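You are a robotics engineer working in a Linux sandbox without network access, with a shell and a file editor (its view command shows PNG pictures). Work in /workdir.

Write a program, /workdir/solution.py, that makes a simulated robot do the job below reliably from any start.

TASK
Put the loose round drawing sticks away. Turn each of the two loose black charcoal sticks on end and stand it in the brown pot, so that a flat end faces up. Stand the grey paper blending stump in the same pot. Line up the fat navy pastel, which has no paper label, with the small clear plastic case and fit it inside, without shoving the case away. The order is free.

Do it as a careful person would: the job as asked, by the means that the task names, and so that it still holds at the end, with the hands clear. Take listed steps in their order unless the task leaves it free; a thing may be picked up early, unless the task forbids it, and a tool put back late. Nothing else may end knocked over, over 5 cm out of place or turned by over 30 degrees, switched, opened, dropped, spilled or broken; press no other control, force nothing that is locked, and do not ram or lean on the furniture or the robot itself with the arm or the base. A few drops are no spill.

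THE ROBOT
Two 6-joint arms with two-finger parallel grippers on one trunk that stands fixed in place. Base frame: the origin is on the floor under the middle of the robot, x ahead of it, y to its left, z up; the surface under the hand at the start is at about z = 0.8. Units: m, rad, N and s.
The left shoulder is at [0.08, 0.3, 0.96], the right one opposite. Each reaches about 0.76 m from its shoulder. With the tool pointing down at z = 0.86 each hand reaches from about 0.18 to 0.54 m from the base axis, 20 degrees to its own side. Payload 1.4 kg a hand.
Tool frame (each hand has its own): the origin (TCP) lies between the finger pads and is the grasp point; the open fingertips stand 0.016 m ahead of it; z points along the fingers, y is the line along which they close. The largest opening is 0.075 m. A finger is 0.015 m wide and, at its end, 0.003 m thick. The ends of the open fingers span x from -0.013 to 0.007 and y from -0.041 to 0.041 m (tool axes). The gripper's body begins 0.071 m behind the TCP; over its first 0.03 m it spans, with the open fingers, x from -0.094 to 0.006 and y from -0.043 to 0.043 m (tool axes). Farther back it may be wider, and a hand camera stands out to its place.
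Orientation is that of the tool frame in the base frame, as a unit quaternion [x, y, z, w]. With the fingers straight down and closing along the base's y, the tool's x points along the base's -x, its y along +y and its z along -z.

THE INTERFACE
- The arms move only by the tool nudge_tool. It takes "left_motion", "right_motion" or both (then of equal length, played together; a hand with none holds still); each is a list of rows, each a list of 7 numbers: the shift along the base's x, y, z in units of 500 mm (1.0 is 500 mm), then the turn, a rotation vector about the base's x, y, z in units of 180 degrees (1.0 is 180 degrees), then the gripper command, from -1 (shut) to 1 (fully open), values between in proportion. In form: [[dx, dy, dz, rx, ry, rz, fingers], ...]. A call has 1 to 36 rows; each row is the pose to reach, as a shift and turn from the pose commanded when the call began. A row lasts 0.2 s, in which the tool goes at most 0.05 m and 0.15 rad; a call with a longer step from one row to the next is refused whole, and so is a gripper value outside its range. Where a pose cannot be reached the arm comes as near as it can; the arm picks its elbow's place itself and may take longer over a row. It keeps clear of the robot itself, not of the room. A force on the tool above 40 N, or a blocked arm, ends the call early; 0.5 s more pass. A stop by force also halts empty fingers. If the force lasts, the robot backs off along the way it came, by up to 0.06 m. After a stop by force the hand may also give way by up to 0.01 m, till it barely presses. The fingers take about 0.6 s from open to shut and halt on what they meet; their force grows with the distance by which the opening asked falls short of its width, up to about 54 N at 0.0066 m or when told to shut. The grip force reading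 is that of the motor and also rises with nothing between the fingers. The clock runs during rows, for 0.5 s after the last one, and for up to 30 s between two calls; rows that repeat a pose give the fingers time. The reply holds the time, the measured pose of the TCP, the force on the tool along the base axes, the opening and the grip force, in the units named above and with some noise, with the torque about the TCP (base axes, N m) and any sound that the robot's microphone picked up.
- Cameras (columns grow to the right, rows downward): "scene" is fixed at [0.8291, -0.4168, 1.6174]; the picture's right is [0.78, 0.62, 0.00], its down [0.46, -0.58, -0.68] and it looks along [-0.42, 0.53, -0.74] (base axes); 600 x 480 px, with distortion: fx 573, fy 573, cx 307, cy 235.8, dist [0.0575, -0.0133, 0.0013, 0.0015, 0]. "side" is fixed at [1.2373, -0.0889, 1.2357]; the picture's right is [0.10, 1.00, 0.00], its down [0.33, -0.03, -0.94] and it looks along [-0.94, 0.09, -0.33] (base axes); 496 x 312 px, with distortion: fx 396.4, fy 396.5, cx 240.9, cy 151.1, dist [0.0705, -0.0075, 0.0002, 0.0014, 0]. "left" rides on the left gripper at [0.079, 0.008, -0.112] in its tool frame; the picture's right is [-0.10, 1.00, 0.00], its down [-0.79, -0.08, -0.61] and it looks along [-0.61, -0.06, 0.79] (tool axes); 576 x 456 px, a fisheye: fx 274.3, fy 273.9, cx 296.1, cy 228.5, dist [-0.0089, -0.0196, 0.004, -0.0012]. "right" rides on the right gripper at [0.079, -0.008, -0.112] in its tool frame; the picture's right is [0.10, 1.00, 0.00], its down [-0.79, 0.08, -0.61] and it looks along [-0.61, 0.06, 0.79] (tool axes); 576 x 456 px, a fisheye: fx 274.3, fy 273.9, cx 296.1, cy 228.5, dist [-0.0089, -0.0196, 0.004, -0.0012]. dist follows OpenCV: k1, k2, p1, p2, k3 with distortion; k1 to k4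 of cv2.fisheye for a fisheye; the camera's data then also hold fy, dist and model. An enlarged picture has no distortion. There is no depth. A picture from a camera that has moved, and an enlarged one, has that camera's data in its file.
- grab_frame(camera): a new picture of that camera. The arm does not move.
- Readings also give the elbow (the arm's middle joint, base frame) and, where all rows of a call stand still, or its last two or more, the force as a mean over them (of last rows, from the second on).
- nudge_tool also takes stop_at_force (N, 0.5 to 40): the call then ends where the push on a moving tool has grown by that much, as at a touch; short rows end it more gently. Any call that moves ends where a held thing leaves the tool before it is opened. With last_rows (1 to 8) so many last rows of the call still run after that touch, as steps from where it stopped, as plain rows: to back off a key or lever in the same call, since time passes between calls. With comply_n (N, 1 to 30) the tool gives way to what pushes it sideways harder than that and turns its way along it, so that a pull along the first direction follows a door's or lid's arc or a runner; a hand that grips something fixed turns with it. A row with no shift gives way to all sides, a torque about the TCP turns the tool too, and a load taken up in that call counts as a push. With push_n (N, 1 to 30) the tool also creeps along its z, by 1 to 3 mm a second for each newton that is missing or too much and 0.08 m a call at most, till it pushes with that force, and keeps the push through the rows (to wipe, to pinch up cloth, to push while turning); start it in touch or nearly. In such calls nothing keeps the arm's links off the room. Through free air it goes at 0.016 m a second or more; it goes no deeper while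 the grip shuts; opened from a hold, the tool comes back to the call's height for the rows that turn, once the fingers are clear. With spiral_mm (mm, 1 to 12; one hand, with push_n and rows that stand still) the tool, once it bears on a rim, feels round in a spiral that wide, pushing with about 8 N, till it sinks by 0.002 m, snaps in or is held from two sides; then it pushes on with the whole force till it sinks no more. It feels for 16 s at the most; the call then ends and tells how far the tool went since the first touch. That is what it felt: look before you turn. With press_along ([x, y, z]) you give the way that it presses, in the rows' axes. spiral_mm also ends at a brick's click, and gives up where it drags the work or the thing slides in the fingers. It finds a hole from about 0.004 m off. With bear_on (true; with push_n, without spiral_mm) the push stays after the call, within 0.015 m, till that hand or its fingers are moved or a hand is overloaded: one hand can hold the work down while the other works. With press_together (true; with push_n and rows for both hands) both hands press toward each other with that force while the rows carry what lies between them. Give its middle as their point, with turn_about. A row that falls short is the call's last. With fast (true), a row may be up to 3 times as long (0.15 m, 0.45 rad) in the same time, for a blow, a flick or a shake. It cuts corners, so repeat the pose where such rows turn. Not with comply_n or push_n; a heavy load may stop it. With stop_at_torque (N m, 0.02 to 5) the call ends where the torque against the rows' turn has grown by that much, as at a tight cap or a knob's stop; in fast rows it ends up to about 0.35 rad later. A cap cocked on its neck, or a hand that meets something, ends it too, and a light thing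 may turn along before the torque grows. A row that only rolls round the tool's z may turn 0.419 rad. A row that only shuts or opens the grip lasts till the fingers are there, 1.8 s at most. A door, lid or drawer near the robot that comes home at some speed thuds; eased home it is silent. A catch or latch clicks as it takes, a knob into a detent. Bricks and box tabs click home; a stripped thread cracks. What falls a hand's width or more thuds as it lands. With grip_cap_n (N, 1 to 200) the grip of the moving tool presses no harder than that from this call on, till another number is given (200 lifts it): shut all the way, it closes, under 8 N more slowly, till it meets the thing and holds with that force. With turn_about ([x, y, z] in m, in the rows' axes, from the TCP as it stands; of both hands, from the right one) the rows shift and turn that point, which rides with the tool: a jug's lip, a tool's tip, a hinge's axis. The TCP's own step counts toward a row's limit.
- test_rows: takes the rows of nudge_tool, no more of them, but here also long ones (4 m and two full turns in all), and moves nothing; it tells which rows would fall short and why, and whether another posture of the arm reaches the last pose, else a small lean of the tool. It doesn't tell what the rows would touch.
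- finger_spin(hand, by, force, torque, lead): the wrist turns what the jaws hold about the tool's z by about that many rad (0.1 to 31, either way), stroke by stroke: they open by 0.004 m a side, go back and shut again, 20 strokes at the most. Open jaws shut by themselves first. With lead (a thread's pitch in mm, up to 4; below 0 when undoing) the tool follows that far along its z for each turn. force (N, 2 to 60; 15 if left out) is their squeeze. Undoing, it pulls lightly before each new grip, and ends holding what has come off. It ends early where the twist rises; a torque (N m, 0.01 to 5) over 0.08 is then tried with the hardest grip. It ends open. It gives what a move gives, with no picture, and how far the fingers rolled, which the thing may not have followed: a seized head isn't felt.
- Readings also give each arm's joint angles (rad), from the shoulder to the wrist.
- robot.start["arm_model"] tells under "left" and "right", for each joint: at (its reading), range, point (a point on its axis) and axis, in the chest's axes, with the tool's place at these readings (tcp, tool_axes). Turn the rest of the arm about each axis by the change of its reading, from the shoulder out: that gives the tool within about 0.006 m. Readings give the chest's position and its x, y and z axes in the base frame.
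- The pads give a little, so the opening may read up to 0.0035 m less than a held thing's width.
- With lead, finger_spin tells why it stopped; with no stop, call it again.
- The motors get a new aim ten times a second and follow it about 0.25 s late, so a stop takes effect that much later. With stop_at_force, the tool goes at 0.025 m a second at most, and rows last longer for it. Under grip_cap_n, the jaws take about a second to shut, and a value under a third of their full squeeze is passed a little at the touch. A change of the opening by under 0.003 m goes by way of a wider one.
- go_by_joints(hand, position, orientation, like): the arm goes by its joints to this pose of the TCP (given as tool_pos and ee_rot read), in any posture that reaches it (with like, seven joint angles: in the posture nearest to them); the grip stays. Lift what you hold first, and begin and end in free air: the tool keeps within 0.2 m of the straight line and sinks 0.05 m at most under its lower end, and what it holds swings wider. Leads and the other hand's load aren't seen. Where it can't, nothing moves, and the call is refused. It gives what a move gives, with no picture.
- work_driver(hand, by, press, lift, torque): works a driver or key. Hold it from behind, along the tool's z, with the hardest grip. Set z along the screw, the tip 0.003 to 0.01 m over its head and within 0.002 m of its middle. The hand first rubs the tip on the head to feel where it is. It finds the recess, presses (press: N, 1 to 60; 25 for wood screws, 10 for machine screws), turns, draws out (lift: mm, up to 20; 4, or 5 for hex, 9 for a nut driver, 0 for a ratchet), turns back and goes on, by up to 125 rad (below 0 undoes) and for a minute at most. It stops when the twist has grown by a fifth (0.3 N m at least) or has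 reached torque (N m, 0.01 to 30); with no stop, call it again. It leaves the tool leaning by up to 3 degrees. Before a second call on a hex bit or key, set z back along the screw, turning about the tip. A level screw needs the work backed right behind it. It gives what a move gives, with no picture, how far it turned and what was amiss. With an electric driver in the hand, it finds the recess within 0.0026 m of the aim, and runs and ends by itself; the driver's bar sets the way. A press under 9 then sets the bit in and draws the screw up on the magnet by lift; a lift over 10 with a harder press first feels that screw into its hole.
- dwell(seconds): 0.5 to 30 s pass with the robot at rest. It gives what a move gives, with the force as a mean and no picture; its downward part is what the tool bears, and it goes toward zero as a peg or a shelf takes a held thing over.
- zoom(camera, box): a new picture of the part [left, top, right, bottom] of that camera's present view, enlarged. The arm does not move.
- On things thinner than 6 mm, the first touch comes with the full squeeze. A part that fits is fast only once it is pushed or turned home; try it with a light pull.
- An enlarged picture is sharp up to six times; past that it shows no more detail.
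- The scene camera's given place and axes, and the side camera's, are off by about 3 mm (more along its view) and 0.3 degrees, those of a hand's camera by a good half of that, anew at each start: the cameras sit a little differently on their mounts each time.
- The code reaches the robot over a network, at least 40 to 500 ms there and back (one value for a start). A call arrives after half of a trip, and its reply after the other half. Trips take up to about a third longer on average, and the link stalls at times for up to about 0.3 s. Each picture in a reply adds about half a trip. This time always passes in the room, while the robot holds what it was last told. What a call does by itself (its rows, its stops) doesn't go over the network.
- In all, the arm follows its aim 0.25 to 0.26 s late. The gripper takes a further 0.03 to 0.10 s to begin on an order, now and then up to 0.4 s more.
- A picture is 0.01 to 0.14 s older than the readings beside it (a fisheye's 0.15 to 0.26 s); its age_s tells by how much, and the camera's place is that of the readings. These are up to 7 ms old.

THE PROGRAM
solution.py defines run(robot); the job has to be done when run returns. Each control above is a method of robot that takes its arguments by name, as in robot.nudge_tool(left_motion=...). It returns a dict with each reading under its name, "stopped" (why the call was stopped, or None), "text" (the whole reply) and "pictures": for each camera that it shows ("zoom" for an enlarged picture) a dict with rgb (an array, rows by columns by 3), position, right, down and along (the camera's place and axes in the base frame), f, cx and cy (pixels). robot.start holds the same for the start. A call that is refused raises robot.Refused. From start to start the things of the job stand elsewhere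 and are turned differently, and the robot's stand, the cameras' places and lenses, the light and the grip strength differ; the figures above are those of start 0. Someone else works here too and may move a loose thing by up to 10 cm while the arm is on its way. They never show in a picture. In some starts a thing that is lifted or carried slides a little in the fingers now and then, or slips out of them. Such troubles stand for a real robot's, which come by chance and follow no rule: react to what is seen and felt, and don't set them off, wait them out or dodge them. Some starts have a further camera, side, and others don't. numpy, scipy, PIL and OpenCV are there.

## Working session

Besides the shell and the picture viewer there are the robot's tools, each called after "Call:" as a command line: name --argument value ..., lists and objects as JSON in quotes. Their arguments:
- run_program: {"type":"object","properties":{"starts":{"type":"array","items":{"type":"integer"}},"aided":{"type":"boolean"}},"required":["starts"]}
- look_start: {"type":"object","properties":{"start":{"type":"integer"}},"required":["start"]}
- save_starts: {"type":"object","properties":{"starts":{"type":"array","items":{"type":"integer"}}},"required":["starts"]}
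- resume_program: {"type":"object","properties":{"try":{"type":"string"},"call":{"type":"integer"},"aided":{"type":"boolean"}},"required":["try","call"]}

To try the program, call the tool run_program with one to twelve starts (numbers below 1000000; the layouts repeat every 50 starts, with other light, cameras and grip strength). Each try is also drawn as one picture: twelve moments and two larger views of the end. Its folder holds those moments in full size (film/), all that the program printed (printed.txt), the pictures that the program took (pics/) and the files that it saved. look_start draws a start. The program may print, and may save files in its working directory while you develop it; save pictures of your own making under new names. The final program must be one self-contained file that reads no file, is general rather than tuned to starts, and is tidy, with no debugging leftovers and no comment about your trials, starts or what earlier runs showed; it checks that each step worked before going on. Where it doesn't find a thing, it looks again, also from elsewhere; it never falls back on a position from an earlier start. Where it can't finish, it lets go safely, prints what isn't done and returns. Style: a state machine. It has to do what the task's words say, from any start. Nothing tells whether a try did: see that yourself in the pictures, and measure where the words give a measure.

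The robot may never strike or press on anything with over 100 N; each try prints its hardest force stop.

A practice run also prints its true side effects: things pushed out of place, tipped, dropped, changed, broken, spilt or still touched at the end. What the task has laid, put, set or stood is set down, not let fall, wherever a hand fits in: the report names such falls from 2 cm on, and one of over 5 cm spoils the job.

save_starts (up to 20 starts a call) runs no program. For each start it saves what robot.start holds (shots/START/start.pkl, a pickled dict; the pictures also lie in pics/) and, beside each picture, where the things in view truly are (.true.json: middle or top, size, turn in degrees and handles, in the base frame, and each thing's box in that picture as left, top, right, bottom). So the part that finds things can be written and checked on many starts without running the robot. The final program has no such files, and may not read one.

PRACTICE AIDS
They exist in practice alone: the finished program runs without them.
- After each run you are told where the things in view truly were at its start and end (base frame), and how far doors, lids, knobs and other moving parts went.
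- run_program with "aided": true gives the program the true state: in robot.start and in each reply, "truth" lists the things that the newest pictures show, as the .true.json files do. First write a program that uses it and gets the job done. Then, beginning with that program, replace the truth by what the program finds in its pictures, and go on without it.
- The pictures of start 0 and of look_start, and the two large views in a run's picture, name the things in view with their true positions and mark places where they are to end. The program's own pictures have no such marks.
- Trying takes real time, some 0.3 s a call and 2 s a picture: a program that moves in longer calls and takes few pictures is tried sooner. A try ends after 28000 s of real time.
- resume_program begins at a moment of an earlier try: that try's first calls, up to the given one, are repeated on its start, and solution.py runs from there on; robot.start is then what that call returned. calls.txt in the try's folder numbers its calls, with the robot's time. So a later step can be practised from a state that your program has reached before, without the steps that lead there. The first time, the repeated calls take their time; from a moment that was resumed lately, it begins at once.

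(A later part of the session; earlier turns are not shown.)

```bash
cd /workdir && cat src/a_head.py && sed -n 1,328p src/c_arm.py
```

```text
"""Put the loose drawing sticks away.

Two charcoal sticks and the blending stump are stood in the pot, and the navy
pastel is laid in its clear case. A state machine surveys the table, picks one
thing, stows it and surveys again, so a thing that was moved or has slipped is
simply found and fetched once more.

Poses are 4 x 4 matrices in the base frame; many functions take stacks of them.
"""
from dataclasses import dataclass
from enum import Enum, auto
from itertools import product

import cv2
import numpy as np
from scipy.spatial.transform import Rotation

UP = np.array([0.0, 0.0, 1.0])
DEGREE = np.pi / 180
TABLE = 0.8
FLOOR = 0.004  # thickness of the bottom of both the pot and the case


# -------------------------------------------------------------------- geometry

def heading(yaw):
    return np.stack([np.cos(yaw), np.sin(yaw), np.zeros_like(yaw)], -1)


def shift(vector):
    vector = np.asarray(vector, float)
    pose = np.tile(np.eye(4), vector.shape[:-1] + (1, 1))
    pose[..., :3, 3] = vector
    return pose


def turn(vector, about=(0, 0, 0)):
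    """The motion that turns by a rotation vector about a point."""
    vector = np.array(vector, float)
    pose = shift(np.zeros_like(vector))
    pose[..., :3, :3] = Rotation.from_rotvec(vector.reshape(-1, 3)).as_matrix().reshape(
        vector.shape + (3,))
    return shift(about) @ pose @ shift(np.negative(about))


def turn_between(start, end):
    return Rotation.from_matrix(end[:3, :3] @ start[:3, :3].T).as_rotvec()


def origin(pose):
    return pose[..., :3, 3]


def carry(pose, points):
    """Points that are given in a pose's own frame, in the frame outside."""
    return np.asarray(points) @ np.swapaxes(pose[..., :3, :3], -1, -2) + pose[..., None, :3, 3]


def pinned(pose, point, place):
    """The pose, shifted so that a point of its own frame comes to a place."""
    return shift(place - carry(pose, [point])[..., 0, :]) @ pose


def tool_axes(yaw, lean=0.0, roll=0.0):
    """Fingers down and the tool's x toward yaw; rolled about that line, then leaned toward it."""
    x, y = np.eye(3)[:2]
    return (turn(np.multiply.outer(yaw, UP)) @ turn(np.multiply.outer(np.pi + roll, x))
            @ turn(np.multiply.outer(lean, y)))


def line_angle(angle):
    """The angle between two undirected lines, within a quarter turn."""
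    return (angle + np.pi / 2) % np.pi - np.pi / 2


# -------------------------------------------------------------------- the arms

SHOULDERS = {"left": np.array([0.06, 0.3, 0.96]), "right": np.array([0.06, -0.3, 0.96])}
SHOULDER_LINK, UPPER_ARM, FOREARM, WRIST_LINK = 0.02, 0.264, 0.2522, 0.074
ELBOW_BEND = 0.2404  # the elbow's reading when the arm is straight
WRIST_TO_TOOL = np.array([0.044, 0.0, 0.1663])
LONGEST_SPAN = UPPER_ARM + FOREARM - 0.002  # any straighter, the elbow may snap through
JOINT_LOW = np.array([-2.5, -1.536, 0.36, -1.536, -1.536, -2.059])
JOINT_HIGH = np.array([2.5, 2.059, 3.054, 1.536, 1.536, 2.059])
FULL_GAP = 0.075
GENTLE_GRIP, FIRM_GRIP = 20, 40  # charcoal and pastel are brittle, paper is tough and slippery
NO_CAP = 200
MOST_ROWS = 36
FINGER_OUTLINE = [(0.006, 0.016), (-0.0055, 0.016), (-0.018, 0.0), (-0.028, -0.01),
                  (-0.037, -0.02), (-0.052, -0.03), (-0.066, -0.04), (-0.092, -0.052),
                  (0.006, -0.052), (0.006, -0.02), (0.006, 0.0)]
GRIPPER_BODY = list(product((-0.094, -0.044, 0.006), (-0.043, 0.043), (-0.071, -0.1)))
CAMERA_BODY = list(product((0.062, 0.096), (-0.025, 0.025), (-0.129, -0.095)))
HAND_BODY = np.array(GRIPPER_BODY + CAMERA_BODY)


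def finger_points(gap):
    """Corner points of the two fingers in the tool frame, those of the tip first."""
    return np.array([[[x, side * (gap / 2 + thickness), z] for x, z in FINGER_OUTLINE
                      for thickness in (0, 0.003 + 0.06 * (0.016 - z))] for side in (-1, 1)])


def hand_points(gap):
    return np.concatenate([*finger_points(gap), HAND_BODY])


def tip_height(pose, gap):
    """How far the lowest corner of the fingertips is above the table."""
    return carry(pose, finger_points(gap)[:, :4].reshape(-1, 3))[..., 2].min(-1) - TABLE


def tool_pose(side, joints):
    """The tool's pose for six joint angles."""
    out = heading(joints[0])

    def along(angle):
        return np.sin(angle) * out + np.cos(angle) * UP

    pitch = joints[1:4].sum()
    wrist = (SHOULDERS[side] + SHOULDER_LINK * out + UPPER_ARM * along(joints[1])
             + FOREARM * along(joints[1] + joints[2] - ELBOW_BEND) + WRIST_LINK * along(pitch))
    z = np.cos(joints[4]) * along(pitch) + np.sin(joints[4]) * np.cross(UP, out)
    unrolled = along(pitch + np.pi / 2)
    x = np.cos(joints[5]) * unrolled + np.sin(joints[5]) * np.cross(z, unrolled)
    pose = shift(wrist)
    pose[:3, :3] = np.column_stack([x, np.cross(z, x), z])
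    return pose @ shift(WRIST_TO_TOOL)


def solve_joints(side, pose):
    """Joint angles for tool poses or as near as can be, and how much reach is left there."""
    x, z = pose[..., :3, 0], pose[..., :3, 2]
    wrist = origin(pose @ shift(-WRIST_TO_TOOL)) - SHOULDERS[side]
    azimuth = np.arctan2(wrist[..., 1], wrist[..., 0])
    out = heading(azimuth)
    pitch = np.arctan2((z * out).sum(-1), z[..., 2]) % (2 * np.pi)
    ahead = (wrist * out).sum(-1) - SHOULDER_LINK - WRIST_LINK * np.sin(pitch)
    above = wrist[..., 2] - WRIST_LINK * np.cos(pitch)
    span = np.hypot(ahead, above)
    elbow = np.arccos((np.clip(span, 0.05, LONGEST_SPAN)**2 - UPPER_ARM**2 - FOREARM**2)
                      / (2 * UPPER_ARM * FOREARM))
    shoulder = (np.arctan2(ahead, above)
                - np.arctan2(FOREARM * np.sin(elbow), UPPER_ARM + FOREARM * np.cos(elbow)))
    unrolled = np.cos(pitch)[..., None] * out - np.sin(pitch)[..., None] * UP
    joints = np.stack([
        azimuth, shoulder, elbow + ELBOW_BEND, pitch - shoulder - elbow - ELBOW_BEND,
        np.arcsin(np.clip((z * np.cross(UP, out)).sum(-1), -1, 1)),
        np.arctan2((x * np.cross(z, unrolled)).sum(-1), (x * unrolled).sum(-1))], -1)
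    slack = np.minimum(joints - JOINT_LOW, JOINT_HIGH - joints).min(-1)
    return joints, np.minimum(UPPER_ARM + FOREARM - span, 0.12 * slack)


def spare_reach(side, *poses):
    return np.min([solve_joints(side, pose)[1] for pose in poses], 0)


def trunk_room(pose):
    """How much nearer to the trunk the robot would let the hand come."""
    return np.minimum(carry(pose, GRIPPER_BODY)[..., 0].min(-1) - 0.178,
                      carry(pose, CAMERA_BODY)[..., 0].min(-1) - 0.125)


def raised(pose, height):
    return shift(np.multiply.outer(height, UP)) @ pose


def between(start, end, part):
    return (shift((origin(end) - origin(start)) * part)
            @ turn(turn_between(start, end) * part, origin(start)) @ start)


def straight(start, end, pace=0.02):
    """Rows from one pose to another along a line, at most pace apart."""
    way, spin = origin(end) - origin(start), turn_between(start, end)
    count = int(max(np.linalg.norm(way) / pace, np.linalg.norm(spin) / min(0.12, 6 * pace))) + 1
    return [between(start, end, (row + 1) / count) for row in range(count)]


def eased(joints):
    """Rows along a path of joint angles, slower at its ends and where the arm is stretched."""
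    steps = np.abs(np.diff(joints[:, :3], axis=0)).max(1)
    done, elbow = np.cumsum(steps) - steps / 2, joints[1:, 2]
    paces = np.minimum(np.sqrt(0.025 * elbow * np.minimum(done, steps.sum() - done) + 1e-9),
                       0.01 + 0.1 * elbow)
    return np.concatenate([np.linspace(start, end, int(count) + 2)[1:]
                           for start, end, count in zip(joints, joints[1:], steps / paces)])


def camera_pose(picture):
    pose = shift(picture["position"])
    pose[:3, :3] = Rotation.from_matrix(
        np.column_stack([picture["right"], picture["down"], picture["along"]])).as_matrix()
    return pose


class Arm:
    """One arm. Its joints are soft and sticky, so every move is measured from where the
    tool has really got to, and exact poses are always approached from above."""

    def __init__(self, robot, side):
        self.robot, self.side = robot, side
        self.opening, self.squeeze = FULL_GAP, GENTLE_GRIP
        self.misread = 0.0  # how much too high the readings are, as last felt on the table
        self.wrist_stop = np.inf  # the wrist's reading at which it was felt to bend no farther
        self.setbacks = []  # poses of grasps that came to nothing
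        self.parked = False
        self.read(robot.start)
        self.aim = self.joints  # what the motors are told, which the soft joints trail
        self.mount = np.linalg.inv(camera_pose(robot.start["pictures"][side])) @ self.reading

    def read(self, reply):
        self.reading = shift(reply[f"{self.side}_tool_pos"]) @ turn(
            Rotation.from_quat(reply[f"{self.side}_ee_rot"]).as_rotvec())
        self.gap = reply[f"{self.side}_finger_gap"]
        self.posture = reply[f"{self.side}_joint angles"]

    @property
    def joints(self):
        return solve_joints(self.side, self.reading)[0]

    @property
    def pose(self):
        return raised(self.reading, -self.misread)

    @property
    def laden(self):
        return self.opening == 0 and self.gap > 0.004

    @property
    def distrust(self):
        """The cost of using this arm, once more than one of its errands has failed."""
        return 2 * len(self.setbacks[1:])

    def holds(self, kind):
        width = kind.length if kind is PASTEL else kind.width
        return self.laden and -0.0045 < self.gap - width < 0.004

    def send(self, aims):
        """One call that takes the motors through joint angles; False if it was cut short."""
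        self.parked = False
        start, *poses = (tool_pose(self.side, joints) for joints in (self.aim, *aims))
        rows = [np.round([*(origin(pose) - origin(start)) / 0.5, *turn_between(start, pose) / np.pi,
                          2 * self.opening / FULL_GAP - 1], 6).tolist() for pose in poses]
        try:
            reply = self.robot.nudge_tool(**{f"{self.side}_motion": rows}, grip_cap_n=self.squeeze)
        except self.robot.Refused:
            return False
        self.read(reply)
        self.aim = self.joints if reply["stopped"] else aims[-1]
        return not reply["stopped"]

    def play(self, path, rest=1):
        """Go through these poses; False if the move was cut short."""
        aims = solve_joints(self.side, raised(path, self.misread))[0] + self.aim - self.joints
        aims = eased(np.vstack([self.aim, np.clip(aims, JOINT_LOW, JOINT_HIGH)]))
        aims = np.vstack([aims] + [aims[-1]] * rest)
        whole = all(map(self.send, np.split(aims, range(MOST_ROWS, len(aims), MOST_ROWS))))
        self.relieve_wrist()
        return whole

    def relieve_wrist(self):
        """A bent wrist that trails far in free air has met its stop sooner than it reads."""
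        bend, lag = self.joints[3], self.aim[3] - self.joints[3]
        if lag > 0.12 and bend > 1 and tip_height(self.pose, self.gap) > 0.03:
            self.wrist_stop = min(self.wrist_stop, bend)
            self.send(np.linspace(self.aim, self.aim - np.eye(6)[3] * (lag - 0.02), 8)[1:])

    def anchor(self, pose):
        """Go to a pose as such, not by a shift, so that the motors' aim is known exactly."""
        try:
            reply = self.robot.go_by_joints(
                hand=self.side, position=origin(pose).tolist(), like=list(self.posture),
                orientation=Rotation.from_matrix(pose[:3, :3]).as_quat().tolist())
        except self.robot.Refused:
            return False
        self.read(reply)
        self.aim = self.joints if reply["stopped"] else solve_joints(self.side, pose)[0]
        return not reply["stopped"]

    def go(self, *poses, pace=0.02):
        stops = [self.pose, *poses]
        return self.play([row for start, end in zip(stops, poses)
                          for row in straight(start, end, pace)])

    def rise(self, height, pace=0.015):
        return self.go(raised(self.pose, height), pace=pace)

    def set_fingers(self, opening, squeeze=GENTLE_GRIP):
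        self.opening, self.squeeze = min(opening, FULL_GAP), squeeze
        self.send([self.aim])

    def close_in(self, width):
        """Halt the fingers just short of a thin, brittle thing: shutting from any farther or
        nearer, they overshoot the cap. The table's friction may hold them back at first."""
        opening = width + 0.001
        for attempt in range(4):
            if attempt:
                self.set_fingers(width + 0.005, NO_CAP)
            self.set_fingers(opening, NO_CAP)
            if 0.0001 < self.gap - width < 0.00105:
                break
            opening = width + np.clip(opening + 0.0007 - self.gap, 0.0002, 0.001)

    def miss(self, pose, point=(0, 0, 0)):
        """From where a point of the tool frame is to where it would be at that pose."""
        return carry(pose, [point])[0] - carry(self.pose, [point])[0]

    def settle(self, pose, tolerance, point=(0, 0, 0)):
        """Come down onto a pose, and do so again while a point of the tool frame misses it."""
        for _ in range(3):
            if not self.go(raised(pose, 0.016), pose, pace=0.008):
                return False
            if np.linalg.norm(self.miss(pose, point) * [1, 1, 0.6]) < tolerance:
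                break
        return True

    def lower(self, pose, point):
        """Ease a point of the tool frame down to a pose, till it is there or rests on something,
        and take the pressure off again. Returns how far short it has stayed."""
        left, strain = -self.miss(pose, point)[2], 0.0
        for _ in range(16):
            if left < 0.002 or strain > (0.007 if left < 0.008 else 0.032):
                break
            step = np.clip(left / 2, 0.006, 0.025 if strain < 0.008 else 0.008)
            goal = between(self.pose, pose, min(step / left, 1))
            moved = self.go(raised(goal, min(left - step, 0)), pace=0.008)
            progress = left + self.miss(pose, point)[2]
            left -= progress
            strain = np.clip(step - progress, 0, step) + (strain if progress < 0.003 else 0)
            if not moved:
                return left
        self.rise(0.7 * strain)
        return left

    def wiggle(self, stroke, sink):
        """Go to and fro, and less far sideways, while sinking: what sticks then comes free."""
        parts = np.linspace(0, 1, 25)[1:, None]
        self.play(shift(np.sin(6 * np.pi * parts) * stroke
                        + np.sin(4 * np.pi * parts) * np.cross(UP, stroke) * 0.45
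                        - parts * sink * UP) @ self.pose)

    def swing(self, pose, world=None, load=None):
        """Go far by turning the joints evenly, arching over what is in the way."""
        start = solve_joints(self.side, self.pose)[0]
        end = solve_joints(self.side, raised(pose, 0.016))[0]
        points = hand_points(max(self.gap, self.opening))
        if load is not None:
            points = np.concatenate([points, load.surface[::6]])
        parts = np.linspace(0, 1, int(np.abs(end - start).max() / 0.09) + 8)
        for arch in np.arange(0, 0.4, 0.04):
            path = np.array([tool_pose(self.side, start + (end - start) * part
                                       - np.eye(6)[1] * arch * np.sin(np.pi * part))
                             for part in parts])
            if world is None or world.lets_pass(carry(path, points)):
                break
        stops = [self.pose, *path[1:]]
        rows = [row for a, b in zip(stops, stops[1:]) for row in straight(a, b, 0.04)]
        return self.play(rows + straight(path[-1], pose, 0.008))

    def park(self, world):
        """Go beside the table's work area, out of the scene camera's way."""
        if self.parked:
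            return
        sign = np.sign(SHOULDERS[self.side][1])
        if tip_height(self.pose, self.gap) < 0.04:
            self.rise(0.06)
        self.misread, self.opening, self.squeeze = 0.0, FULL_GAP / 2, GENTLE_GRIP
        pose = shift([0.22, sign * 0.47, 0.95]) @ tool_axes(np.pi + sign * 0.8)
        self.parked = any(self.swing(pose, world) and self.anchor(pose) for _ in range(3))

    def touch_table(self, pose):
        """Lower the fingertips onto the table at that pose, and so learn where the table is."""
        pose = raised(pose, -tip_height(pose, self.gap))
        aim = raised(pose, -0.004)
        self.go(raised(pose, 0.032), aim, pace=0.008)
        pressed = origin(self.pose)[2] - origin(aim)[2]
        for _ in range(5):
            before = origin(self.pose)[2]
            self.rise(-0.006)
            pressed += 0.006 - (before - origin(self.pose)[2])
            if pressed > 0.007 and before - origin(self.pose)[2] < 0.0025:
                break
        else:
            return False
        height = tip_height(self.pose, self.gap)
        if pressed > 0.012:
            self.rise(pressed - 0.009)
        self.misread += height
        return abs(self.misread) < 0.022

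    def look(self):
        """A picture of the hand's camera once it is at rest, with the fingers blanked out."""
        for _ in range(5):
            picture = self.robot.grab_frame(camera=self.side)["pictures"][self.side]
            before, self.reading = self.reading, camera_pose(picture) @ self.mount
            if np.linalg.norm(origin(self.reading) - origin(before)) < 0.0012:
                break
        view = View(picture, picture["position"] - UP * self.misread)
        for finger in finger_points(self.gap):
            view.hide(carry(self.pose, finger))
        return view
```

```bash
cd /workdir && cat src/e_job.py; cat dev/hook.py; ls dev; tail -40 runs/077_start740/printed.txt; ls runs/077_start740
```

```text
# ------------------------------------------------------------------ measuring

def search_window(kind, edge):
    """Centre and reach of the part of the table where such a thing can be."""
    if kind is POT:
        return np.array([0.68, 0.03]), (0.24, 0.32)
    return np.array([(edge + 0.74) / 2, 0.02]), ((0.74 - edge) / 2, 0.385)


def near(view, expected, reach, margin=0.0):
    """The thing that best matches an expected one, with its ends in the same order.
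    Its score has to pass the least one of its kind by the margin."""
    def unlikeness(thing):
        return (np.linalg.norm(thing.middle - expected.middle) / 0.1
                + abs(line_angle(thing.yaw - expected.yaw)) - 2 * thing.score)

    kind = expected.kind
    fits = [fit_lying(view, guess, ranged=True)
            for guess in rough_places(view, kind, expected.middle[:2], (reach, reach), 5)]
    seen = min((thing for thing in fits if thing.score >= kind.least_score + margin
                and abs(thing.middle[2] - expected.middle[2]) < 0.035 and lies_free(view, thing)),
               key=unlikeness, default=None)
    if seen and np.cos(seen.yaw - expected.yaw) < 0:
        seen.pose = seen.pose @ turn(np.pi * UP)
    return seen


def refit_stick(view, pose, guess):
    """Fit a held stick, whose weight may have swung it about the fingertips or drawn it out."""
    kind, axis, y = guess.kind, guess.pose[:3, 0], pose[:3, 1]
    pinch = carry(pose, [STICK_PINCH])[0]
    slides = ([turn(-y * swing * DEGREE, pinch) for swing in range(4, 42, 2)]
              + [shift(axis * way) for way in np.arange(0.006, 0.02, 0.002)])
    skews = [shift(y * aside) @ turn(pose[:3, 2] * skew * DEGREE, pinch)
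             for aside, skew in product((-0.0015, 0, 0.0015), (-1.5, 0, 1.5))]
    start = max((skew @ slide @ guess.pose for slide, skew in product(slides, skews)),
                key=lambda moved: agreement(view, kind, moved, 0.0012))
    still = fit(view, guess, [axis, y], [y, np.cross(axis, y)], origin(pose))
    slid = fit(view, Thing(kind, start), [y], [np.cross(start[:3, 0], y)], pinch)
    for stick in (still, slid):
        stick.score = agreement(view, kind, stick.pose, 0.001)
    return slid if slid.score > max(still.score + 0.06, 0.55) else still


def follow_held(view, pose, held):
    """A held thing's pose in the tool frame, after whatever it has slid."""
    guess = Thing(held.kind, pose @ held.pose)
    if held.kind is PASTEL:
        across, down, ray = view.sight_axes(guess.middle)
        seen = fit(View(view.picture, view.eye), guess, [across, down, 2 * ray], [pose[:3, 2]])
    else:
        seen = refit_stick(view, pose, guess)
    if seen.score < held.kind.least_score - 0.05:
        seen = guess
    view.hide(seen.surface, margin=3)
    return Thing(held.kind, np.linalg.inv(pose) @ seen.pose, seen.score)


def sight_pot(view, expected):
    """The pot from close by: where it is, and how it seems to lean; None if it isn't there.
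    The camera may point amiss, but its distance from the pot is known well."""
    def brown_share(pose):
        inside = view.sample(interior(POT, *outlines(view, POT, pose)[0][1:]))
        return np.mean(~(inside[..., 1] > usual - 0.2))

    def merit(pot):
        farther = np.linalg.norm(pot.middle - view.eye) - np.linalg.norm(expected.middle - view.eye)
        return agreement(view, POT, pot.pose, 0.0012) - 2 * abs(farther)

    usual = np.nanmedian(view.colours[..., 1])
    across, down, ray = view.sight_axes(expected.middle)
    steps, fits = np.arange(-0.048, 0.049, 0.006), []
    for depth in (-0.015, 0.01):
        guesses = sorted((shift(a * across + b * down + depth * ray) @ expected.pose
                          for a, b in product(steps, steps)),
                         key=lambda pose: -agreement(view, POT, pose, 0.003))
        fits += [fit(view, Thing(POT, pose), [across, down, 2 * ray], 0.7 * np.eye(3)[:2],
                     origin(pose) + UP * POT.height / 2)
                 for pose in [pose for pose in guesses[:20] if brown_share(pose) > 0.62][:3]]
    return max((pot for pot in fits if pot.score >= POT.least_score), key=merit, default=None)


def sight_case(view, expected):
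    """The case from close by, with the tilt that it seems to have; None if it isn't there.
    Nearer fits are favoured, since the inner faces of its walls outline a case farther off."""
    def merit(case):
        return agreement(view, CASE, case.pose, 0.001) - 2 * np.linalg.norm(case.middle - view.eye)

    fits = []
    for case in filter(None, (expected, near(view, expected, 0.035))):
        along, across = case.pose[:3, :2].T
        ray = view.sight_axes(case.middle)[2]
        fits += [fit(view, Thing(CASE, shift(depth * ray + way * along) @ case.pose),
                     [along, across, 2 * ray], [UP, across])
                 for depth, way in ((0, 0), (-0.01, -0.004), (-0.01, 0.004))]
    return max((case for case in fits if case.score >= CASE.least_score), key=merit, default=None)


def pot_mouth(view, pot):
    """Colours on a patch that covers the pot's mouth and what stands out of it."""
    return view.sample(level_grid(pot.middle[:2], (0.06, 0.06), 0.001, TABLE + POT.height + 0.01))


def has_gained(before, after):
    """Does one patch show something as wide as a stick that the other lacks?"""
    change = np.nan_to_num(after - before)
    changed = (np.abs(change - np.median(change, (0, 1))) > (0.3, 0.2)).any(-1)
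    return cv2.morphologyEx(np.uint8(changed), cv2.MORPH_OPEN, np.ones((4, 4))).sum() > 60


def lies_in(pastel, case):
    along, across, _ = (pastel.middle - case.middle) @ case.pose[:3, :3]
    return (abs(along) < 0.036 and abs(across) < 0.008
            and abs(line_angle(pastel.yaw - case.yaw)) < 12 * DEGREE)


# ----------------------------------------------------------- the state machine

class State(Enum):
    SURVEY = auto()
    CHOOSE = auto()
    APPROACH = auto()
    GRIP = auto()
    STAND = auto()
    ALIGN = auto()
    INSERT = auto()
    RELOCATE = auto()
    LAY = auto()
    FINISH = auto()
    END = auto()


class Job:
    """Each state is a method that does one step, checks it and returns the next state."""
    MOST_FETCHES = 20
    ORDER = {CHARCOAL: 0, STUMP: 4, PASTEL: 6}

    def __init__(self, robot):
        self.robot = robot
        self.arms = {side: Arm(robot, side) for side in SHOULDERS}
        self.world = self.plan = self.held = None
        self.seen = None  # what the hand is making for, as its camera last showed it
        self.source = None  # the tool's pose at which the held thing was gripped
        self.stowing = None  # how the hand holds the pastel once that lies in the case
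        self.stood = []  # kinds of the sticks seen to stand in the pot
        self.released = None  # kind of a stick let go in the pot and not yet seen there
        self.mouth = None  # the pot's mouth at the last survey
        self.boxed = False
        self.mirages = []  # things that the hand's camera did not bear out
        self.fetches = self.retries = 0

    @property
    def arm(self):
        return self.arms[self.plan.grasp.side]

    def wanted(self):
        """How many things of each kind should be in sight on the table."""
        return {POT: 1, PASTEL: int(not self.boxed), CASE: int(not self.boxed),
                CHARCOAL: 2 - self.stood.count(CHARCOAL), STUMP: 1 - self.stood.count(STUMP)}

    def grab(self, camera):
        return View(self.robot.grab_frame(camera=camera)["pictures"][camera])

    def enlarge(self, scene, points):
        """An enlarged scene picture round some points."""
        pixels = scene.pixels(points)
        size = np.array(scene.colours.shape[1::-1])
        half = size / 2 * np.clip(1.3 * (np.ptp(pixels, axis=0) / size).max(), 0.25, 1)
        centre = np.clip((pixels.min(0) + pixels.max(0)) / 2, half, size - half)
        frame = [int(edge) for edge in (*(centre - half), *(centre + half))]
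        return View(self.robot.zoom(camera="scene", box=frame)["pictures"]["zoom"])

    def spot(self, scene, kind, edge, count, hidden=()):
        """Things of one kind in the scene picture; doubtful ones are checked in an enlargement.
        More than the count are only believed if they are plain to see."""
        things, plain = [], kind.least_score + 0.2
        for guess in find(scene, kind, *search_window(kind, edge), leniency=0.15)[:count + 3]:
            surplus = sum(thing.score > plain for thing in things) >= count
            if surplus and guess.score < plain:
                break
            if guess.score < 0.8 or surplus:
                close = self.enlarge(scene, guess.surface)
                for thing in hidden:
                    close.hide(thing.surface)
                guess = max(find(close, kind, guess.middle, (0.012, 0.012), 2, leniency=1),
                            key=lambda thing: thing.score)
            if self.is_credible(scene, guess, things):
                things.append(guess)
        things.sort(key=lambda thing: 0.2 * self.doubts(thing) - thing.score)
        return things[:count] + [thing for thing in things[count:]
                                 if thing.score > plain and not self.doubts(thing)]

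    def doubts(self, thing):
        """How often the hand's camera has looked for this thing in vain."""
        return sum(other.kind is thing.kind and other.coincides(thing) for other in self.mirages)

    def is_credible(self, view, thing, known, margin=0.0):
        return (thing.score >= thing.kind.least_score + margin + 0.08 * self.doubts(thing)
                and lies_free(view, thing)
                and not any(other.kind is thing.kind and other.distance_to(thing.middle) < 0.003
                            for other in known))

    def other_views(self, scene):
        """Further pictures of the table, from ever farther afield."""
        for centre in product((0.38, 0.62), (-0.25, 0.0, 0.25)):
            patch = level_grid(centre, (0.14, 0.14), 0.0699, TABLE)
            yield self.enlarge(scene, patch.reshape(-1, 3))
        if "side" in self.robot.start["pictures"]:
            yield self.grab("side")
        for arm in self.arms.values():
            sign = np.sign(SHOULDERS[arm.side][1])
            for x, y in ((0.33, 0.25), (0.33, 0.08), (0.46, 0.12)):
                arm.swing(shift([x, sign * y, 0.97]) @ tool_axes(np.pi - sign * 0.5, -0.35),
                          self.world)
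                yield arm.look()
            arm.park(self.world)

    def survey(self):
        """Clear the view, see what the last step did, and find what is left."""
        for arm in self.arms.values():
            arm.park(self.world)
        scene = self.grab("scene")
        edge = table_edge(scene)
        things = self.spot(scene, POT, edge, 1)[:1]
        if things:
            mouth = pot_mouth(self.enlarge(scene, things[0].surface), things[0])
            if self.released and (self.mouth is None or has_gained(self.mouth, mouth)):
                self.stood.append(self.released)
            self.mouth = mouth
        elif self.released:
            self.stood.append(self.released)
        self.released = None
        for kind in STICKS:
            things += self.spot(scene, kind, edge, self.wanted()[kind])
        pastels = self.spot(scene, PASTEL, edge, 1)[:1]
        for pastel in pastels:
            scene.hide(pastel.surface, margin=1)
        things += pastels + self.spot(scene, CASE, edge, 1, pastels)[:1]
        self.world = World(scene, edge, things, self.arms)
        self.search(scene)
        pastel, case = self.world.one(PASTEL), self.world.one(CASE)
        if pastel and case:
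            self.boxed = lies_in(pastel, case)
        return State.CHOOSE

    def search(self, scene):
        """Look again, also from elsewhere, for things that the scene picture didn't show."""
        def missing():
            return [kind for kind, count in self.wanted().items()
                    if sum(thing.kind is kind for thing in self.world.things) < count]

        for view in self.other_views(scene) if missing() else ():
            for kind in missing():
                for thing in find(view, kind, *search_window(kind, self.world.edge)):
                    if kind in missing() and self.is_credible(view, thing, self.world.things, 0.12):
                        self.world.swap(None, thing)
            if not missing():
                break

    def loose(self):
        return [thing for thing in self.world.things
                if thing.kind in STICKS or thing.kind is PASTEL and not self.boxed]

    def choose(self):
        """Take up the thing that is easiest to stow next."""
        world = self.world
        plans = [best_plan(world, thing, len(self.stood)) for thing in self.loose()
                 if world.one(POT if thing.kind in STICKS else CASE)]
        plans = [plan for plan in plans if plan]
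        if not plans or self.fetches >= self.MOST_FETCHES:
            return State.FINISH
        self.plan = min(plans, key=lambda plan: plan.cost + self.ORDER[plan.thing.kind]
                        + 20 * (self.wanted()[plan.thing.kind] < 1))
        self.fetches += 1
        self.retries = 0
        return State.APPROACH

    def note_setback(self):
        self.arm.setbacks.append(self.plan.grasp.pose(self.plan.thing))

    def give_up_grasp(self):
        self.note_setback()
        return State.SURVEY

    def approach(self):
        """Bring the open hand over the thing, and see whether it lies as planned."""
        arm, world, thing = self.arm, self.world, self.plan.thing
        for other in self.arms.values():
            if other is not arm:
                other.park(world)
        arm.opening = approach_gap(thing.kind)
        if not arm.swing(raised(self.plan.grasp.pose(thing), HOVER), world):
            return self.give_up_grasp()
        self.seen = seen = near(arm.look(), thing, 0.06, margin=0.055)
        if seen is None:
            self.mirages.append(thing)
            return self.give_up_grasp()
        leeway = 0.038 + 0.006 * len(arm.setbacks)  # an arm that keeps missing misreads its place
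        if (np.linalg.norm((seen.middle - thing.middle)[:2]) > leeway
                or abs(line_angle(seen.yaw - thing.yaw)) > 15 * DEGREE):
            return self.give_up_grasp()
        return State.GRIP

    def straddle_stick(self, seen):
        """Set the fingertips on the table on both sides of a stick; returns it as seen then."""
        arm, grasp = self.arm, self.plan.grasp
        for _ in range(3):
            if not arm.touch_table(grasp.reachable_pose(seen.laid_flat())):
                return None
            seen = near(arm.look(), seen.laid_flat(), 0.025, margin=-0.1)  # in the hand's shade
            if seen is None:
                return None
            pose = grasp.reachable_pose(seen.laid_flat())
            if (np.linalg.norm(arm.miss(pose, STICK_PINCH)[:2]) < 0.005
                    and abs(turn_between(arm.pose, pose)[2]) < 6 * DEGREE):
< truncated lines 316-396 >
...aised(entry, 0.01), raised(lookout, 0.01), pace=0.015)
        return State.SURVEY

    def seat(self):
        """The tool's pose at which the held pastel would lie in the case as last seen."""
        case = self.seen
        rest = case.middle + UP * (FLOOR + (PASTEL.height - CASE.height) / 2)
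        pose = self.stowing.reachable_pose(case)
        skew = line_angle(case.yaw - Thing(PASTEL, pose @ self.held.pose).yaw)
        return pinned(turn(skew * UP) @ pose, self.held.middle, rest)

    def gauge(self):
        """Look at the held pastel and the case. Returns how far the pastel is from its seat:
        along the case, across it and above it; None if one of the two is gone."""
        arm = self.arm
        if not arm.holds(PASTEL):
            return None
        view = arm.look()
        self.held = follow_held(view, arm.pose, self.held)
        case = sight_case(view, self.seen)
        if case is None:
            return None
        self.seen = case
        return -arm.miss(self.seat(), self.held.middle) @ case.pose[:3, :3]

    def align(self):
        """Carry the pastel over the case and line the two up by eye."""
        arm, world = self.arm, self.world
        self.seen, self.stowing = world.one(CASE), case_grasp(world, arm.side)
        if self.stowing is None:
            return State.LAY
        hover = raised(self.seat(), CASE_DEPTH + 0.025)
        arm.swing(hover, world, self.held)
        if np.linalg.norm(arm.miss(hover)[:2]) > 0.012:
            arm.settle(hover, 0.008)
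        for _ in range(6):
            offset = self.gauge()
            if offset is None:
                return State.RELOCATE
            if ((np.abs(offset) < (0.008, 0.0012, CASE_DEPTH + 0.004)).all()
                    and abs(turn_between(arm.pose, self.seat())[2]) < 1.5 * DEGREE):
                break
            height = CASE_DEPTH + (0.006 if offset[2] > CASE_DEPTH + 0.015 else 0.0)
            arm.settle(raised(self.seat(), height), 0.001, self.held.middle)
        return State.INSERT if abs(offset[1]) < 0.003 else State.RELOCATE

    def insert(self):
        """Ease the pastel down till its lower half is in the case, and let go of it there.
        Any deeper, the tapering fingers would wedge in the case."""
        arm = self.arm
        aim = raised(self.seat(), 0.0125)
        for _ in range(2):  # sticky joints may leave it short at first
            arm.go(aim, pace=0.004)
            short = -arm.miss(aim, self.held.middle)
            astray = abs(short @ self.seen.pose[:3, 1])
            if not 0.003 < short[2] < 0.007 or astray > 0.0025:
                break
        if not arm.holds(PASTEL):
            return State.LAY
        if (short[2] > 0.007 or astray > 0.004) and self.retries < 2:
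            self.retries += 1
            arm.rise(0.025, pace=0.008)
            return State.ALIGN
        if short[2] > 0.003:
            arm.rise(short[2] / 2)
        # Fingers that open while they leave the case cannot lift it with them.
        for opening, height in ((approach_gap(CASE), 0.018), (FULL_GAP, 0.045)):
            arm.set_fingers(opening)
            arm.rise(height, pace=0.008)
        view, case = arm.look(), self.seen
        pastel = near(view, Thing(PASTEL, case.pose), 0.03)
        if pastel:
            view.hide(pastel.surface, margin=3)
            self.boxed = lies_in(pastel, near(view, case, 0.02) or case)
        return State.SURVEY

    def peer_at_case(self):
        """The case as seen from beside its place, where the fingers hide less of the table."""
        arm, world, seat = self.arm, self.world, self.seat()
        steps = np.array([[-0.06, 0, 0], [-0.04, -0.08, 0], [-0.04, 0.08, 0]]) @ seat[:3, :3].T
        poses = shift(steps * [1, 1, 0]) @ seat
        costs = awkwardness(world, arm.side, poses, arm.gap, world.one(CASE)) + [0, 1, 1]
        if np.isinf(costs).all():
            return None
        arm.swing(raised(poses[np.argmin(costs)], CASE_DEPTH + 0.035), world, self.held)
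        view = arm.look()
        self.held = follow_held(view, arm.pose, self.held)
        case = near(view, self.seen.laid_flat(), 0.11, margin=0.1)
        return case and case.laid_flat()

    def relocate(self):
        """The pot or the case wasn't where it should be: find it anew, with the thing in hand."""
        arm, world, kind = self.arm, self.world, self.held.kind
        old = world.one(CASE if kind is PASTEL else POT)
        self.retries += 1
        if self.retries > 2:
            self.note_setback()
        if self.retries > 2 or not arm.holds(kind):
            return State.LAY
        new = self.peer_at_case() if kind is PASTEL else None
        if new is None:
            arm.swing(raised(self.source, HOVER + 0.01), world, self.held)
            new = next((thing for thing in self.spot(self.grab("scene"), old.kind, world.edge, 1)
                        if thing.score > old.score - 0.15), None)
        if new is None or not arm.holds(kind):
            return State.LAY
        world.swap(old, new)
        return State.ALIGN if kind is PASTEL else State.STAND

    def lay(self):
        """Set down what is still in the hand: at its stopover, or else where it came from."""
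        arm, world, pose = self.arm, self.world, self.source
        if self.plan.stopover:
            options = grasps(world, arm.side, self.plan.stopover,
                             [self.plan.grasp.lean / DEGREE], 0)
            pose = next(option for option in options if not option.flip).pose(self.plan.stopover)
        if arm.laden:
            arm.swing(raised(pose, HOVER), world, self.held)
        if arm.laden:
            arm.touch_table(pose)
            arm.set_fingers(max(approach_gap(self.held.kind), arm.gap + 0.02))
            arm.rise(HOVER + 0.02, pace=0.01)
        return State.SURVEY

    def finish(self):
        for arm in self.arms.values():
            arm.park(self.world)
        undone = [f"a {kind.name} is not seen to stand in the pot" for kind in STICKS
                  for _ in range(max(self.wanted()[kind],
                                     sum(thing.kind is kind for thing in self.loose())))]
        undone += ["the navy pastel is not seen to lie in its case"] * (not self.boxed)
        print("Not done: " + "; ".join(undone) if undone else "Everything is put away.")
        return State.END


def run(robot):
    job, state = Job(robot), State.SURVEY
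    while state is not State.END:
        state = getattr(job, state.name.lower())()


# ======================= development hook (not part of the final program)
import pickle as _pk, time as _time, traceback as _tb, sys as _sys
_CALLS=open('moves.txt','w'); _LOG=open('log.txt','w'); _EV=[]; _S={'truth':[], 't':0,'n':0,'job':None,'npic':0}
_N={CHARCOAL:'charcoal stick',STUMP:'paper blending stump',PASTEL:'fat pastel',CASE:'clear pastel case',POT:'brush water pot'}
def L(*a): print(*a,file=_LOG,flush=True)
def mm(v): return ','.join('%.0f'%(1000*x) for x in v)
def mm1(v): return ','.join('%.1f'%(1000*x) for x in v)
def _true(kind,at):
    c=[t for t in _S['truth'] if t['name']==_N[kind] and 'centre' in t]
    return min(c,key=lambda t:np.linalg.norm(np.array(t['centre'])-at),default=None)
def _ts(kind,at):
    t=_true(kind,at)
    return '' if t is None else ' T[%s %s y%.0f t%s%s]'%(kind.name[:2],mm(t['centre']),t.get('yaw',0),t.get('tilt',t.get('tilt_deg','')),' f%.0f'%(1000*t['foot_top_z'][0]) if kind in STICKS and 'foot_top_z' in t else '')
def TH(t): return 'None' if t is None else '%s %s y%.0f s%.2f'%(t.kind.name[:2],mm(t.middle),t.yaw/DEGREE,t.score)
class _R:
    def __init__(s,r): s._r=r; s.start=r.start; s.Refused=r.Refused; _S['truth']=r.start.get('truth',[])
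    def __getattr__(s,n):
        f=getattr(s._r,n)
        def g(**k):
            r=f(**k); _S['n']+=1
            if r.get('truth'): _S['truth']=r['truth']
            _S['t']=r.get('time',_S['t'])
            for p in r.get('pictures',{}).values(): p['n']=_S['n']
            if n=='nudge_tool':
                sd='left' if 'left_motion' in k else 'right'; rows=k[sd+'_motion']; p=np.array(r[sd+'_tool_pos']); q=_S.get(sd,np.array(s.start[sd+'_tool_pos'])); _S[sd]=p
                print('#%d t%.1f %s %s rows%d cmd %s got %s at %s F %s'%(_S['n'],r['time'],'<'.join([x for x in (_sys._getframe(i).f_code.co_name for i in range(2,7)) if x not in ('<genexpr>','play','g','_g')][:3]),sd[0],len(rows),mm(np.array(rows[-1][:3])*0.5),mm(p-q),mm(p),np.round(r[sd+'_ft_force']).astype(int)),_held(),'|','el%.2f'%r[sd+'_joint angles'][3],'G%.0f'%r[sd+'_grasp_force'],' / '.join(x for x in r['text'].split('\n') if not x.startswith(('left_','right_','time','chest','truth')) and 'joints allow' not in x)[:400],file=_CALLS,flush=True)
            if r.get('stopped'): L('   STOPPED',r['stopped']); print('STOP',_S['n'],r['stopped'][:80])
            if 'sound' in r or 'heard' in r.get('text',''): L('   SOUND',r.get('sound'),r['text'][-120:])
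            return r
        return g
def _wrap(owner,name,after):
    f=getattr(owner,name)
    def g(*a,**k):
        r=f(*a,**k)
        try: after(r,*a,**k)
        except Exception: L('hook error',_tb.format_exc()[-300:])
        return r
    setattr(owner,name,g)
def _ev(tag,view,things,**k):
    _EV.append(dict(tag=tag,pic=view.picture,eye=view.eye,nan=np.packbits(np.isnan(view.colours[...,0])),things=[(t.kind.name,t.pose,t.score) for t in things if t],truth=_S['truth'],**k))
class _G:
    def __getattr__(s,n): return globals()[n]
    def __setattr__(s,n,v): globals()[n]=v
_M=_G()
def _a(r,view,exp,*a,**k):
    L('  near #%d'%view.picture['n'],TH(r),'d',mm1(r.middle-exp.middle) if r else '',_ts(exp.kind,exp.middle)); _ev('near',view,[r],exp=(exp.kind.name,exp.pose))
_wrap(_M,'near',_a)
_fh=follow_held
def follow_held(view,pose,held):
    v0=View(view.picture); v0.eye=view.eye; v0.colours=view.colours.copy()
    r=_fh(view,pose,held); w=Thing(r.kind,pose@r.pose,r.score); t=_true(r.kind,w.middle); o=''
    if t: o=' true-in-tool '+mm((np.array(t['centre'])-origin(pose))@pose[:3,:3])+' wt%.0f'%(np.arcsin(abs(w.pose[2,0]))/DEGREE)
    L('  held #%d'%view.picture['n'],mm1(held.middle),'->',mm1(r.middle),'b%.0f->%.0f'%tuple(np.arctan2(h.pose[2,0],np.hypot(h.pose[0,0],h.pose[1,0]))/DEGREE for h in (held,r)),'s%.2f'%r.score,o,_ts(r.kind,w.middle))
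    _ev('held',v0,[w],tool=pose,exp=(held.kind.name,held.pose)); return r
def _a(r,view,exp,*a,**k):
    L('  pot #%d'%view.picture['n'],TH(r),'d',mm(r.middle-exp.middle) if r else '','tilt',np.round(r.pose[:2,2]/DEGREE,1) if r else '',_ts(POT,exp.middle)); _ev('pot',view,[r],exp=(exp.kind.name,exp.pose))
_wrap(_M,'sight_pot',_a)
_wrap(_M,'has_gained',lambda r,a,b:(L('  gained',r),_EV.append(dict(tag='gain',a=np.float16(a),b=np.float16(b),r=r))))
def _held():
    j=_S['job']; o=''
    if j and j.held is not None and j.plan:
        at=carry(j.arm.pose,[j.held.middle])[0]; o=_ts(j.held.kind,at)+_ts(POT if j.held.kind in STICKS else CASE,at)
    return o
def _a(r,arm,pose,*a,**k): L('  swing' if not a or not isinstance(a[0],float) else '  settle','#%d'%_S['n'],arm.side[0],r,'to',mm(origin(pose)),'miss',mm1(arm.miss(pose)),'gap%.1f'%(1000*arm.gap))
_wrap(Arm,'swing',_a); _wrap(Arm,'settle',_a)
_wrap(Arm,'touch_table',lambda r,arm,pose:L('  touch #%d'%_S['n'],r,'misread %.1f'%(1000*arm.misread),'miss',mm1(arm.miss(pose))))
_wrap(Arm,'lower',lambda r,arm,*a:L('  lower #%d left %.1f'%(_S['n'],1000*r),_held()))
_rw=Arm.relieve_wrist
def _rel(arm):
    b,l,h=arm.joints[3],arm.aim[3]-arm.joints[3],tip_height(arm.pose,arm.gap)
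    if l>0.07 and b>0.9: L('  WRIST #%d %s bend %.2f lag %.2f h %.0f el %.2f'%(_S['n'],arm.side[0],b,l,1000*h,arm.joints[2]))
    _rw(arm)
Arm.relieve_wrist=_rel
_wrap(Job,'peer_at_case',lambda r,j:L('  peer',TH(r)))
_wrap(Arm,'wiggle',lambda r,arm,*a:L('  wiggle #%d'%_S['n'],mm(origin(arm.pose)),_held()))
def _a(r,view,exp,*a,**k):
    L('  case #%d'%view.picture['n'],TH(r),_ts(CASE,exp.middle)); _ev('case',view,[r],exp=(exp.kind.name,exp.pose))
_wrap(_M,'sight_case',_a)
_sf=Arm.set_fingers
def _set(arm,o,*a):
    b=_held() if o else ''; _sf(arm,o,*a); L('  fingers #%d'%_S['n'],'%.0f gap %.1f'%(1000*o,1000*arm.gap),'at',mm(origin(arm.pose)),b,'=>',_held())
Arm.set_fingers=_set
_go=Arm.go
def _g(arm,*p,**k):
    r=_go(arm,*p,**k)
    if _sys._getframe(1).f_code.co_name not in ('settle','touch_table','rise','lower') or _sys._getframe(2).f_code.co_name in('stand','insert') and _sys._getframe(1).f_code.co_name=='rise': L('  go #%d'%_S['n'],'miss',mm1(arm.miss(p[-1])),_held())
    return r
Arm.go=_g
_wrap(Job,'spot',lambda r,j,scene,kind,*a:L('  spot',kind.name[:2],' | '.join(TH(t) for t in r)))
_wrap(Job,'enlarge',lambda r,j,scene,p:_ev('zoom',r,[],at=p.mean(0)))
_wrap(Job,'grab',lambda r,j,c:_ev(c,r,[]))
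def _a(r,j):
    if r is None: return
    p=_true(PASTEL,j.seen.middle); c=_true(CASE,j.seen.middle); o=''
    if p and c:
        y=np.radians(c['yaw']); y+=np.pi*(np.cos(y-j.seen.yaw)<0)
        o='true '+mm((np.array(p['centre'])-c['centre']-UP*0.002)@turn(y*UP)[:3,:3])+' ct%s'%c.get('tilt')
    L('  GAUGE',mm1(r),o)
_wrap(Job,'gauge',_a)
def _st(name):
    f=getattr(Job,name)
    def g(j):
        _S['job']=j; L('%s #%d t=%.0f'%(name.upper(),_S['n'],_S['t'])); _S.setdefault('seq',[]).append(name[:2]); r=f(j)
        if name=='choose' and r is State.APPROACH:
            p=j.plan; g=p.grasp; L('  plan',TH(p.thing),g.side,'b%.0f r%.0f cost %.1f'%(g.lean/DEGREE,g.roll/DEGREE,p.cost),'via '+TH(p.stopover) if p.stopover else '')
        if name=='align' and j.stowing: L('  stowing b%.0f r%.0f cost %.1f'%(j.stowing.lean/DEGREE,j.stowing.roll/DEGREE,j.stowing.cost))
        if name=='survey': L('  edge %.3f'%j.world.edge,'stood',len(j.stood),'boxed',j.boxed,'things',len(j.world.things))
        return r
    setattr(Job,name,g)
for _n in ('survey','choose','approach','grip','stand','align','insert','relocate','lay','finish'): _st(_n)
_run=run
def run(robot):
    try: _run(_R(robot))
    except Exception: L(_tb.format_exc()); print(_tb.format_exc()[-600:])
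    finally:
        print(' '.join(s for s in _S.get('seq',[]) if s not in('su','ch','fi')),'t=%.0f'%_S['t']); _pk.dump(_EV,open('ev.pkl','wb'))
__pycache__
build.sh
c1.py
c2.py
c3.py
c4.py
c5.py
c6.py
cand_061.py
e1.py
e2.py
f1.py
f2.py
g1.py
good_021.py
good_061.py
h1.py
hook.py
j1.py
j2.py
j3.py
j4.py
k1.py
lib.py
ls.py
m1.png
m2.png
mont.py
n1.py
n2.py
o1.py
o1.txt
o2.txt
p1.py
p2.py
q1.py
q2.py
q3.py
q4.py
r1.py
r2.py
s1.py
sol.py
sol_old.py
src_061
src_before_320
stub.py
t1.py
t2.py
t3.py
t4.py
t5.py
v1.py
v2.py
v3.py
v4.py
v5.py
v6.py
w1.py
x1.py
x2.py
x3.py
11.4,10.2>28 11.4,10.8>21 11.7,10.5>24 11.4,9.0,11.4,11.1>19 11.4,11.4,10.8>20 11.4,10.8>20 11.1,10.5>25 11.1,11.1,10.2>26 11.1,11.1,10.2>26 10.8>20 11.1,11.1,9.9,11.1>17 11.4,10.2>28 11.1,11.1,9.9,11.1>18 11.4,10.2>27 11.4,10.2>28 11.7,10.5>24 11.4,9.9,9.3,11.1>17 11.4, BROKE 0.010299999999999998 0.0048
calls.txt
film
film.png
pics
printed.txt
solution.py
```

```bash
cd /workdir && tail -42 runs/077_start740/solution.py; sed -n 310,400p src/e_job.py; head -3 runs/077_start740/calls.txt; sed -n 116,122p runs/077_start740/calls.txt | cut -c1-200
```

```text
            arm.park(self.world)
        undone = [f"a {kind.name} is not seen to stand in the pot" for kind in STICKS
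                  for _ in range(max(self.wanted()[kind],
                                     sum(thing.kind is kind for thing in self.loose())))]
        undone += ["the navy pastel is not seen to lie in its case"] * (not self.boxed)
        print("Not done: " + "; ".join(undone) if undone else "Everything is put away.")
        return State.END


def run(robot):
    job, state = Job(robot), State.SURVEY
    while state is not State.END:
        state = getattr(job, state.name.lower())()
def cycles(robot,arm,n):
    rng=np.random.default_rng(2); o=[]; last={}
    nt=robot.nudge_tool
    class R:
        Refused=robot.Refused; grab_frame=robot.grab_frame
        def nudge_tool(s,**k):
            r=nt(**k); last['F']=r[arm.side+'_grasp_force']
            if 'heard' in r['text']: print(*o,'BROKE',arm.opening,r[arm.side+'_finger_gap']); raise SystemExit
            return r
    arm.robot=R(); sf=arm.set_fingers
    def logged(op,*a):
        sf(op,*a)
        if 0<op<0.013: o[-1]+='%.1f,'%(1000*arm.gap)
    arm.set_fingers=logged
    try:
        for i in range(n):
            o.append(''); arm.close_in(0.01); arm.set_fingers(0); o[-1]=o[-1][:-1]+'>%.0f'%last['F']
            if not arm.holds(CHARCOAL): o.append('LOST'); break
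            pose=arm.pose; arm.set_fingers(0.034)
            if i==0: axes=pose[:3,:3].copy()
            pose[:3,:3]=axes
            arm.touch_table(shift(pose[:3,1]*rng.uniform(-0.004,0.004))@pose)
        print(*o)
    except SystemExit: pass
def run(robot):
    st=dict(robot.start); st['pictures']={'left':robot.grab_frame(camera='left')['pictures']['left']}
    class W: start=st
    arm=Arm(W,'left'); arm.opening=0.034; arm.misread=0.0008
    cycles(robot,arm,40)
            seen = near(arm.look(), seen.laid_flat(), 0.025, margin=-0.1)  # in the hand's shade
            if seen is None:
                return None
            pose = grasp.reachable_pose(seen.laid_flat())
            if (np.linalg.norm(arm.miss(pose, STICK_PINCH)[:2]) < 0.005
                    and abs(turn_between(arm.pose, pose)[2]) < 6 * DEGREE):
                break
        return seen.laid_flat()

    def straddle_pastel(self, seen):
        """Steer the fingertips to the pastel's ends by eye; returns it as seen then."""
        arm, grasp = self.arm, self.plan.grasp
        for _ in range(4):
            if not arm.settle(grasp.reachable_pose(seen), 0.0012, PASTEL_PINCH):
                return None
            view = arm.look()
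            tracked = fit_lying(view, seen, ranged=True)  # quick, as the arm sags while it waits
            seen = tracked if tracked.score > 0.75 else near(view, seen, 0.025)
            if seen is None:
                return None
            miss = arm.miss(grasp.reachable_pose(seen), PASTEL_PINCH) @ arm.pose[:3, :3]
            if (np.abs(miss) < (0.002, 0.004, 0.002)).all():
                break
        return seen

    def grip(self):
        """Get the fingers round the thing, shut them and lift it."""
        arm, thing = self.arm, self.plan.thing
        seen = (self.straddle_stick if thing.kind in STICKS else self.straddle_pastel)(self.seen)
        if seen is None:
            return self.give_up_grasp()
        if thing.kind is CHARCOAL:
            arm.close_in(CHARCOAL.width)
        arm.set_fingers(0)
        self.source, self.held = arm.pose, as_gripped(arm.pose, seen, self.plan.grasp)
        if not arm.holds(thing.kind):
            arm.set_fingers(approach_gap(thing.kind))
            return self.give_up_grasp()
        if thing.kind is STUMP and arm.gap > CHARCOAL.width + 0.001:
            arm.set_fingers(0, FIRM_GRIP)
        self.world.swap(thing)
        arm.rise(HOVER + 0.02)
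        if self.plan.stopover or not arm.holds(thing.kind):
            return State.LAY
        return State.STAND if thing.kind in STICKS else State.ALIGN

    def stand(self):
        """Turn the held stick on end, lower it into the pot and let go of it there."""
        arm, world, kind, slot = self.arm, self.world, self.held.kind, len(self.stood)
        self.held = follow_held(arm.look(), arm.pose, self.held)
        poses = pot_poses(world, arm.side, self.held, world.one(POT), slot, margin=0.0)
        if poses is None:
            self.note_setback()
            return State.LAY
        arm.misread = 0.0
        if not arm.swing(poses[0], world, self.held):
            return State.LAY
        arm.play([arm.pose], rest=5)  # a long arm sways for a while
        if not arm.holds(kind):
            return State.LAY
        view = arm.look()
        self.held = follow_held(view, arm.pose, self.held)
        pot = sight_pot(view, world.one(POT))
        if pot is None:
            return State.RELOCATE
        levelling = turn(np.cross(pot.pose[:3, 2], UP), origin(arm.pose))
        askew = np.linalg.inv(arm.pose) @ levelling @ arm.pose
        pot = Thing(POT, levelling @ pot.pose)
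        stick = Thing(kind, askew @ self.held.pose)
        poses = (pot_poses(world, arm.side, stick, pot, slot, margin=0.003)
                 or pot_poses(world, arm.side, stick, pot, slot, margin=-0.003))
        if poses is None:
            self.note_setback()
            return State.LAY
        lookout, entry, seated, _ = poses
        if not (arm.go(raised(entry, 0.035), pace=0.015) and arm.go(entry, pace=0.008)):
            return State.LAY
        left = arm.lower(seated, foot_of(stick))
        if 0.012 < left < POT.height - 0.02 and arm.holds(kind):
            arm.wiggle(0.008 * arm.pose[:3, 1], 0.004)
            left = arm.lower(seated, foot_of(stick))
        if left > 0.025 and arm.holds(kind):
            arm.go(raised(entry, 0.045), raised(lookout, 0.04))
            return State.RELOCATE
        arm.set_fingers(approach_gap(kind))
        self.released = kind
        arm.go(raised(entry, 0.01), raised(lookout, 0.01), pace=0.015)
        return State.SURVEY

    def seat(self):
        """The tool's pose at which the held pastel would lie in the case as last seen."""
1 5.1 s nudge_tool
2 6.0 s go_by_joints
3 11.1 s nudge_tool
116 227.2 s grab_frame
117 229.9 s nudge_tool
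118 230.9 s nudge_tool
119 231.0 s grab_frame
120 232.3 s nudge_tool
121 234.1 s nudge_tool
122 235.4 s nudge_tool
```

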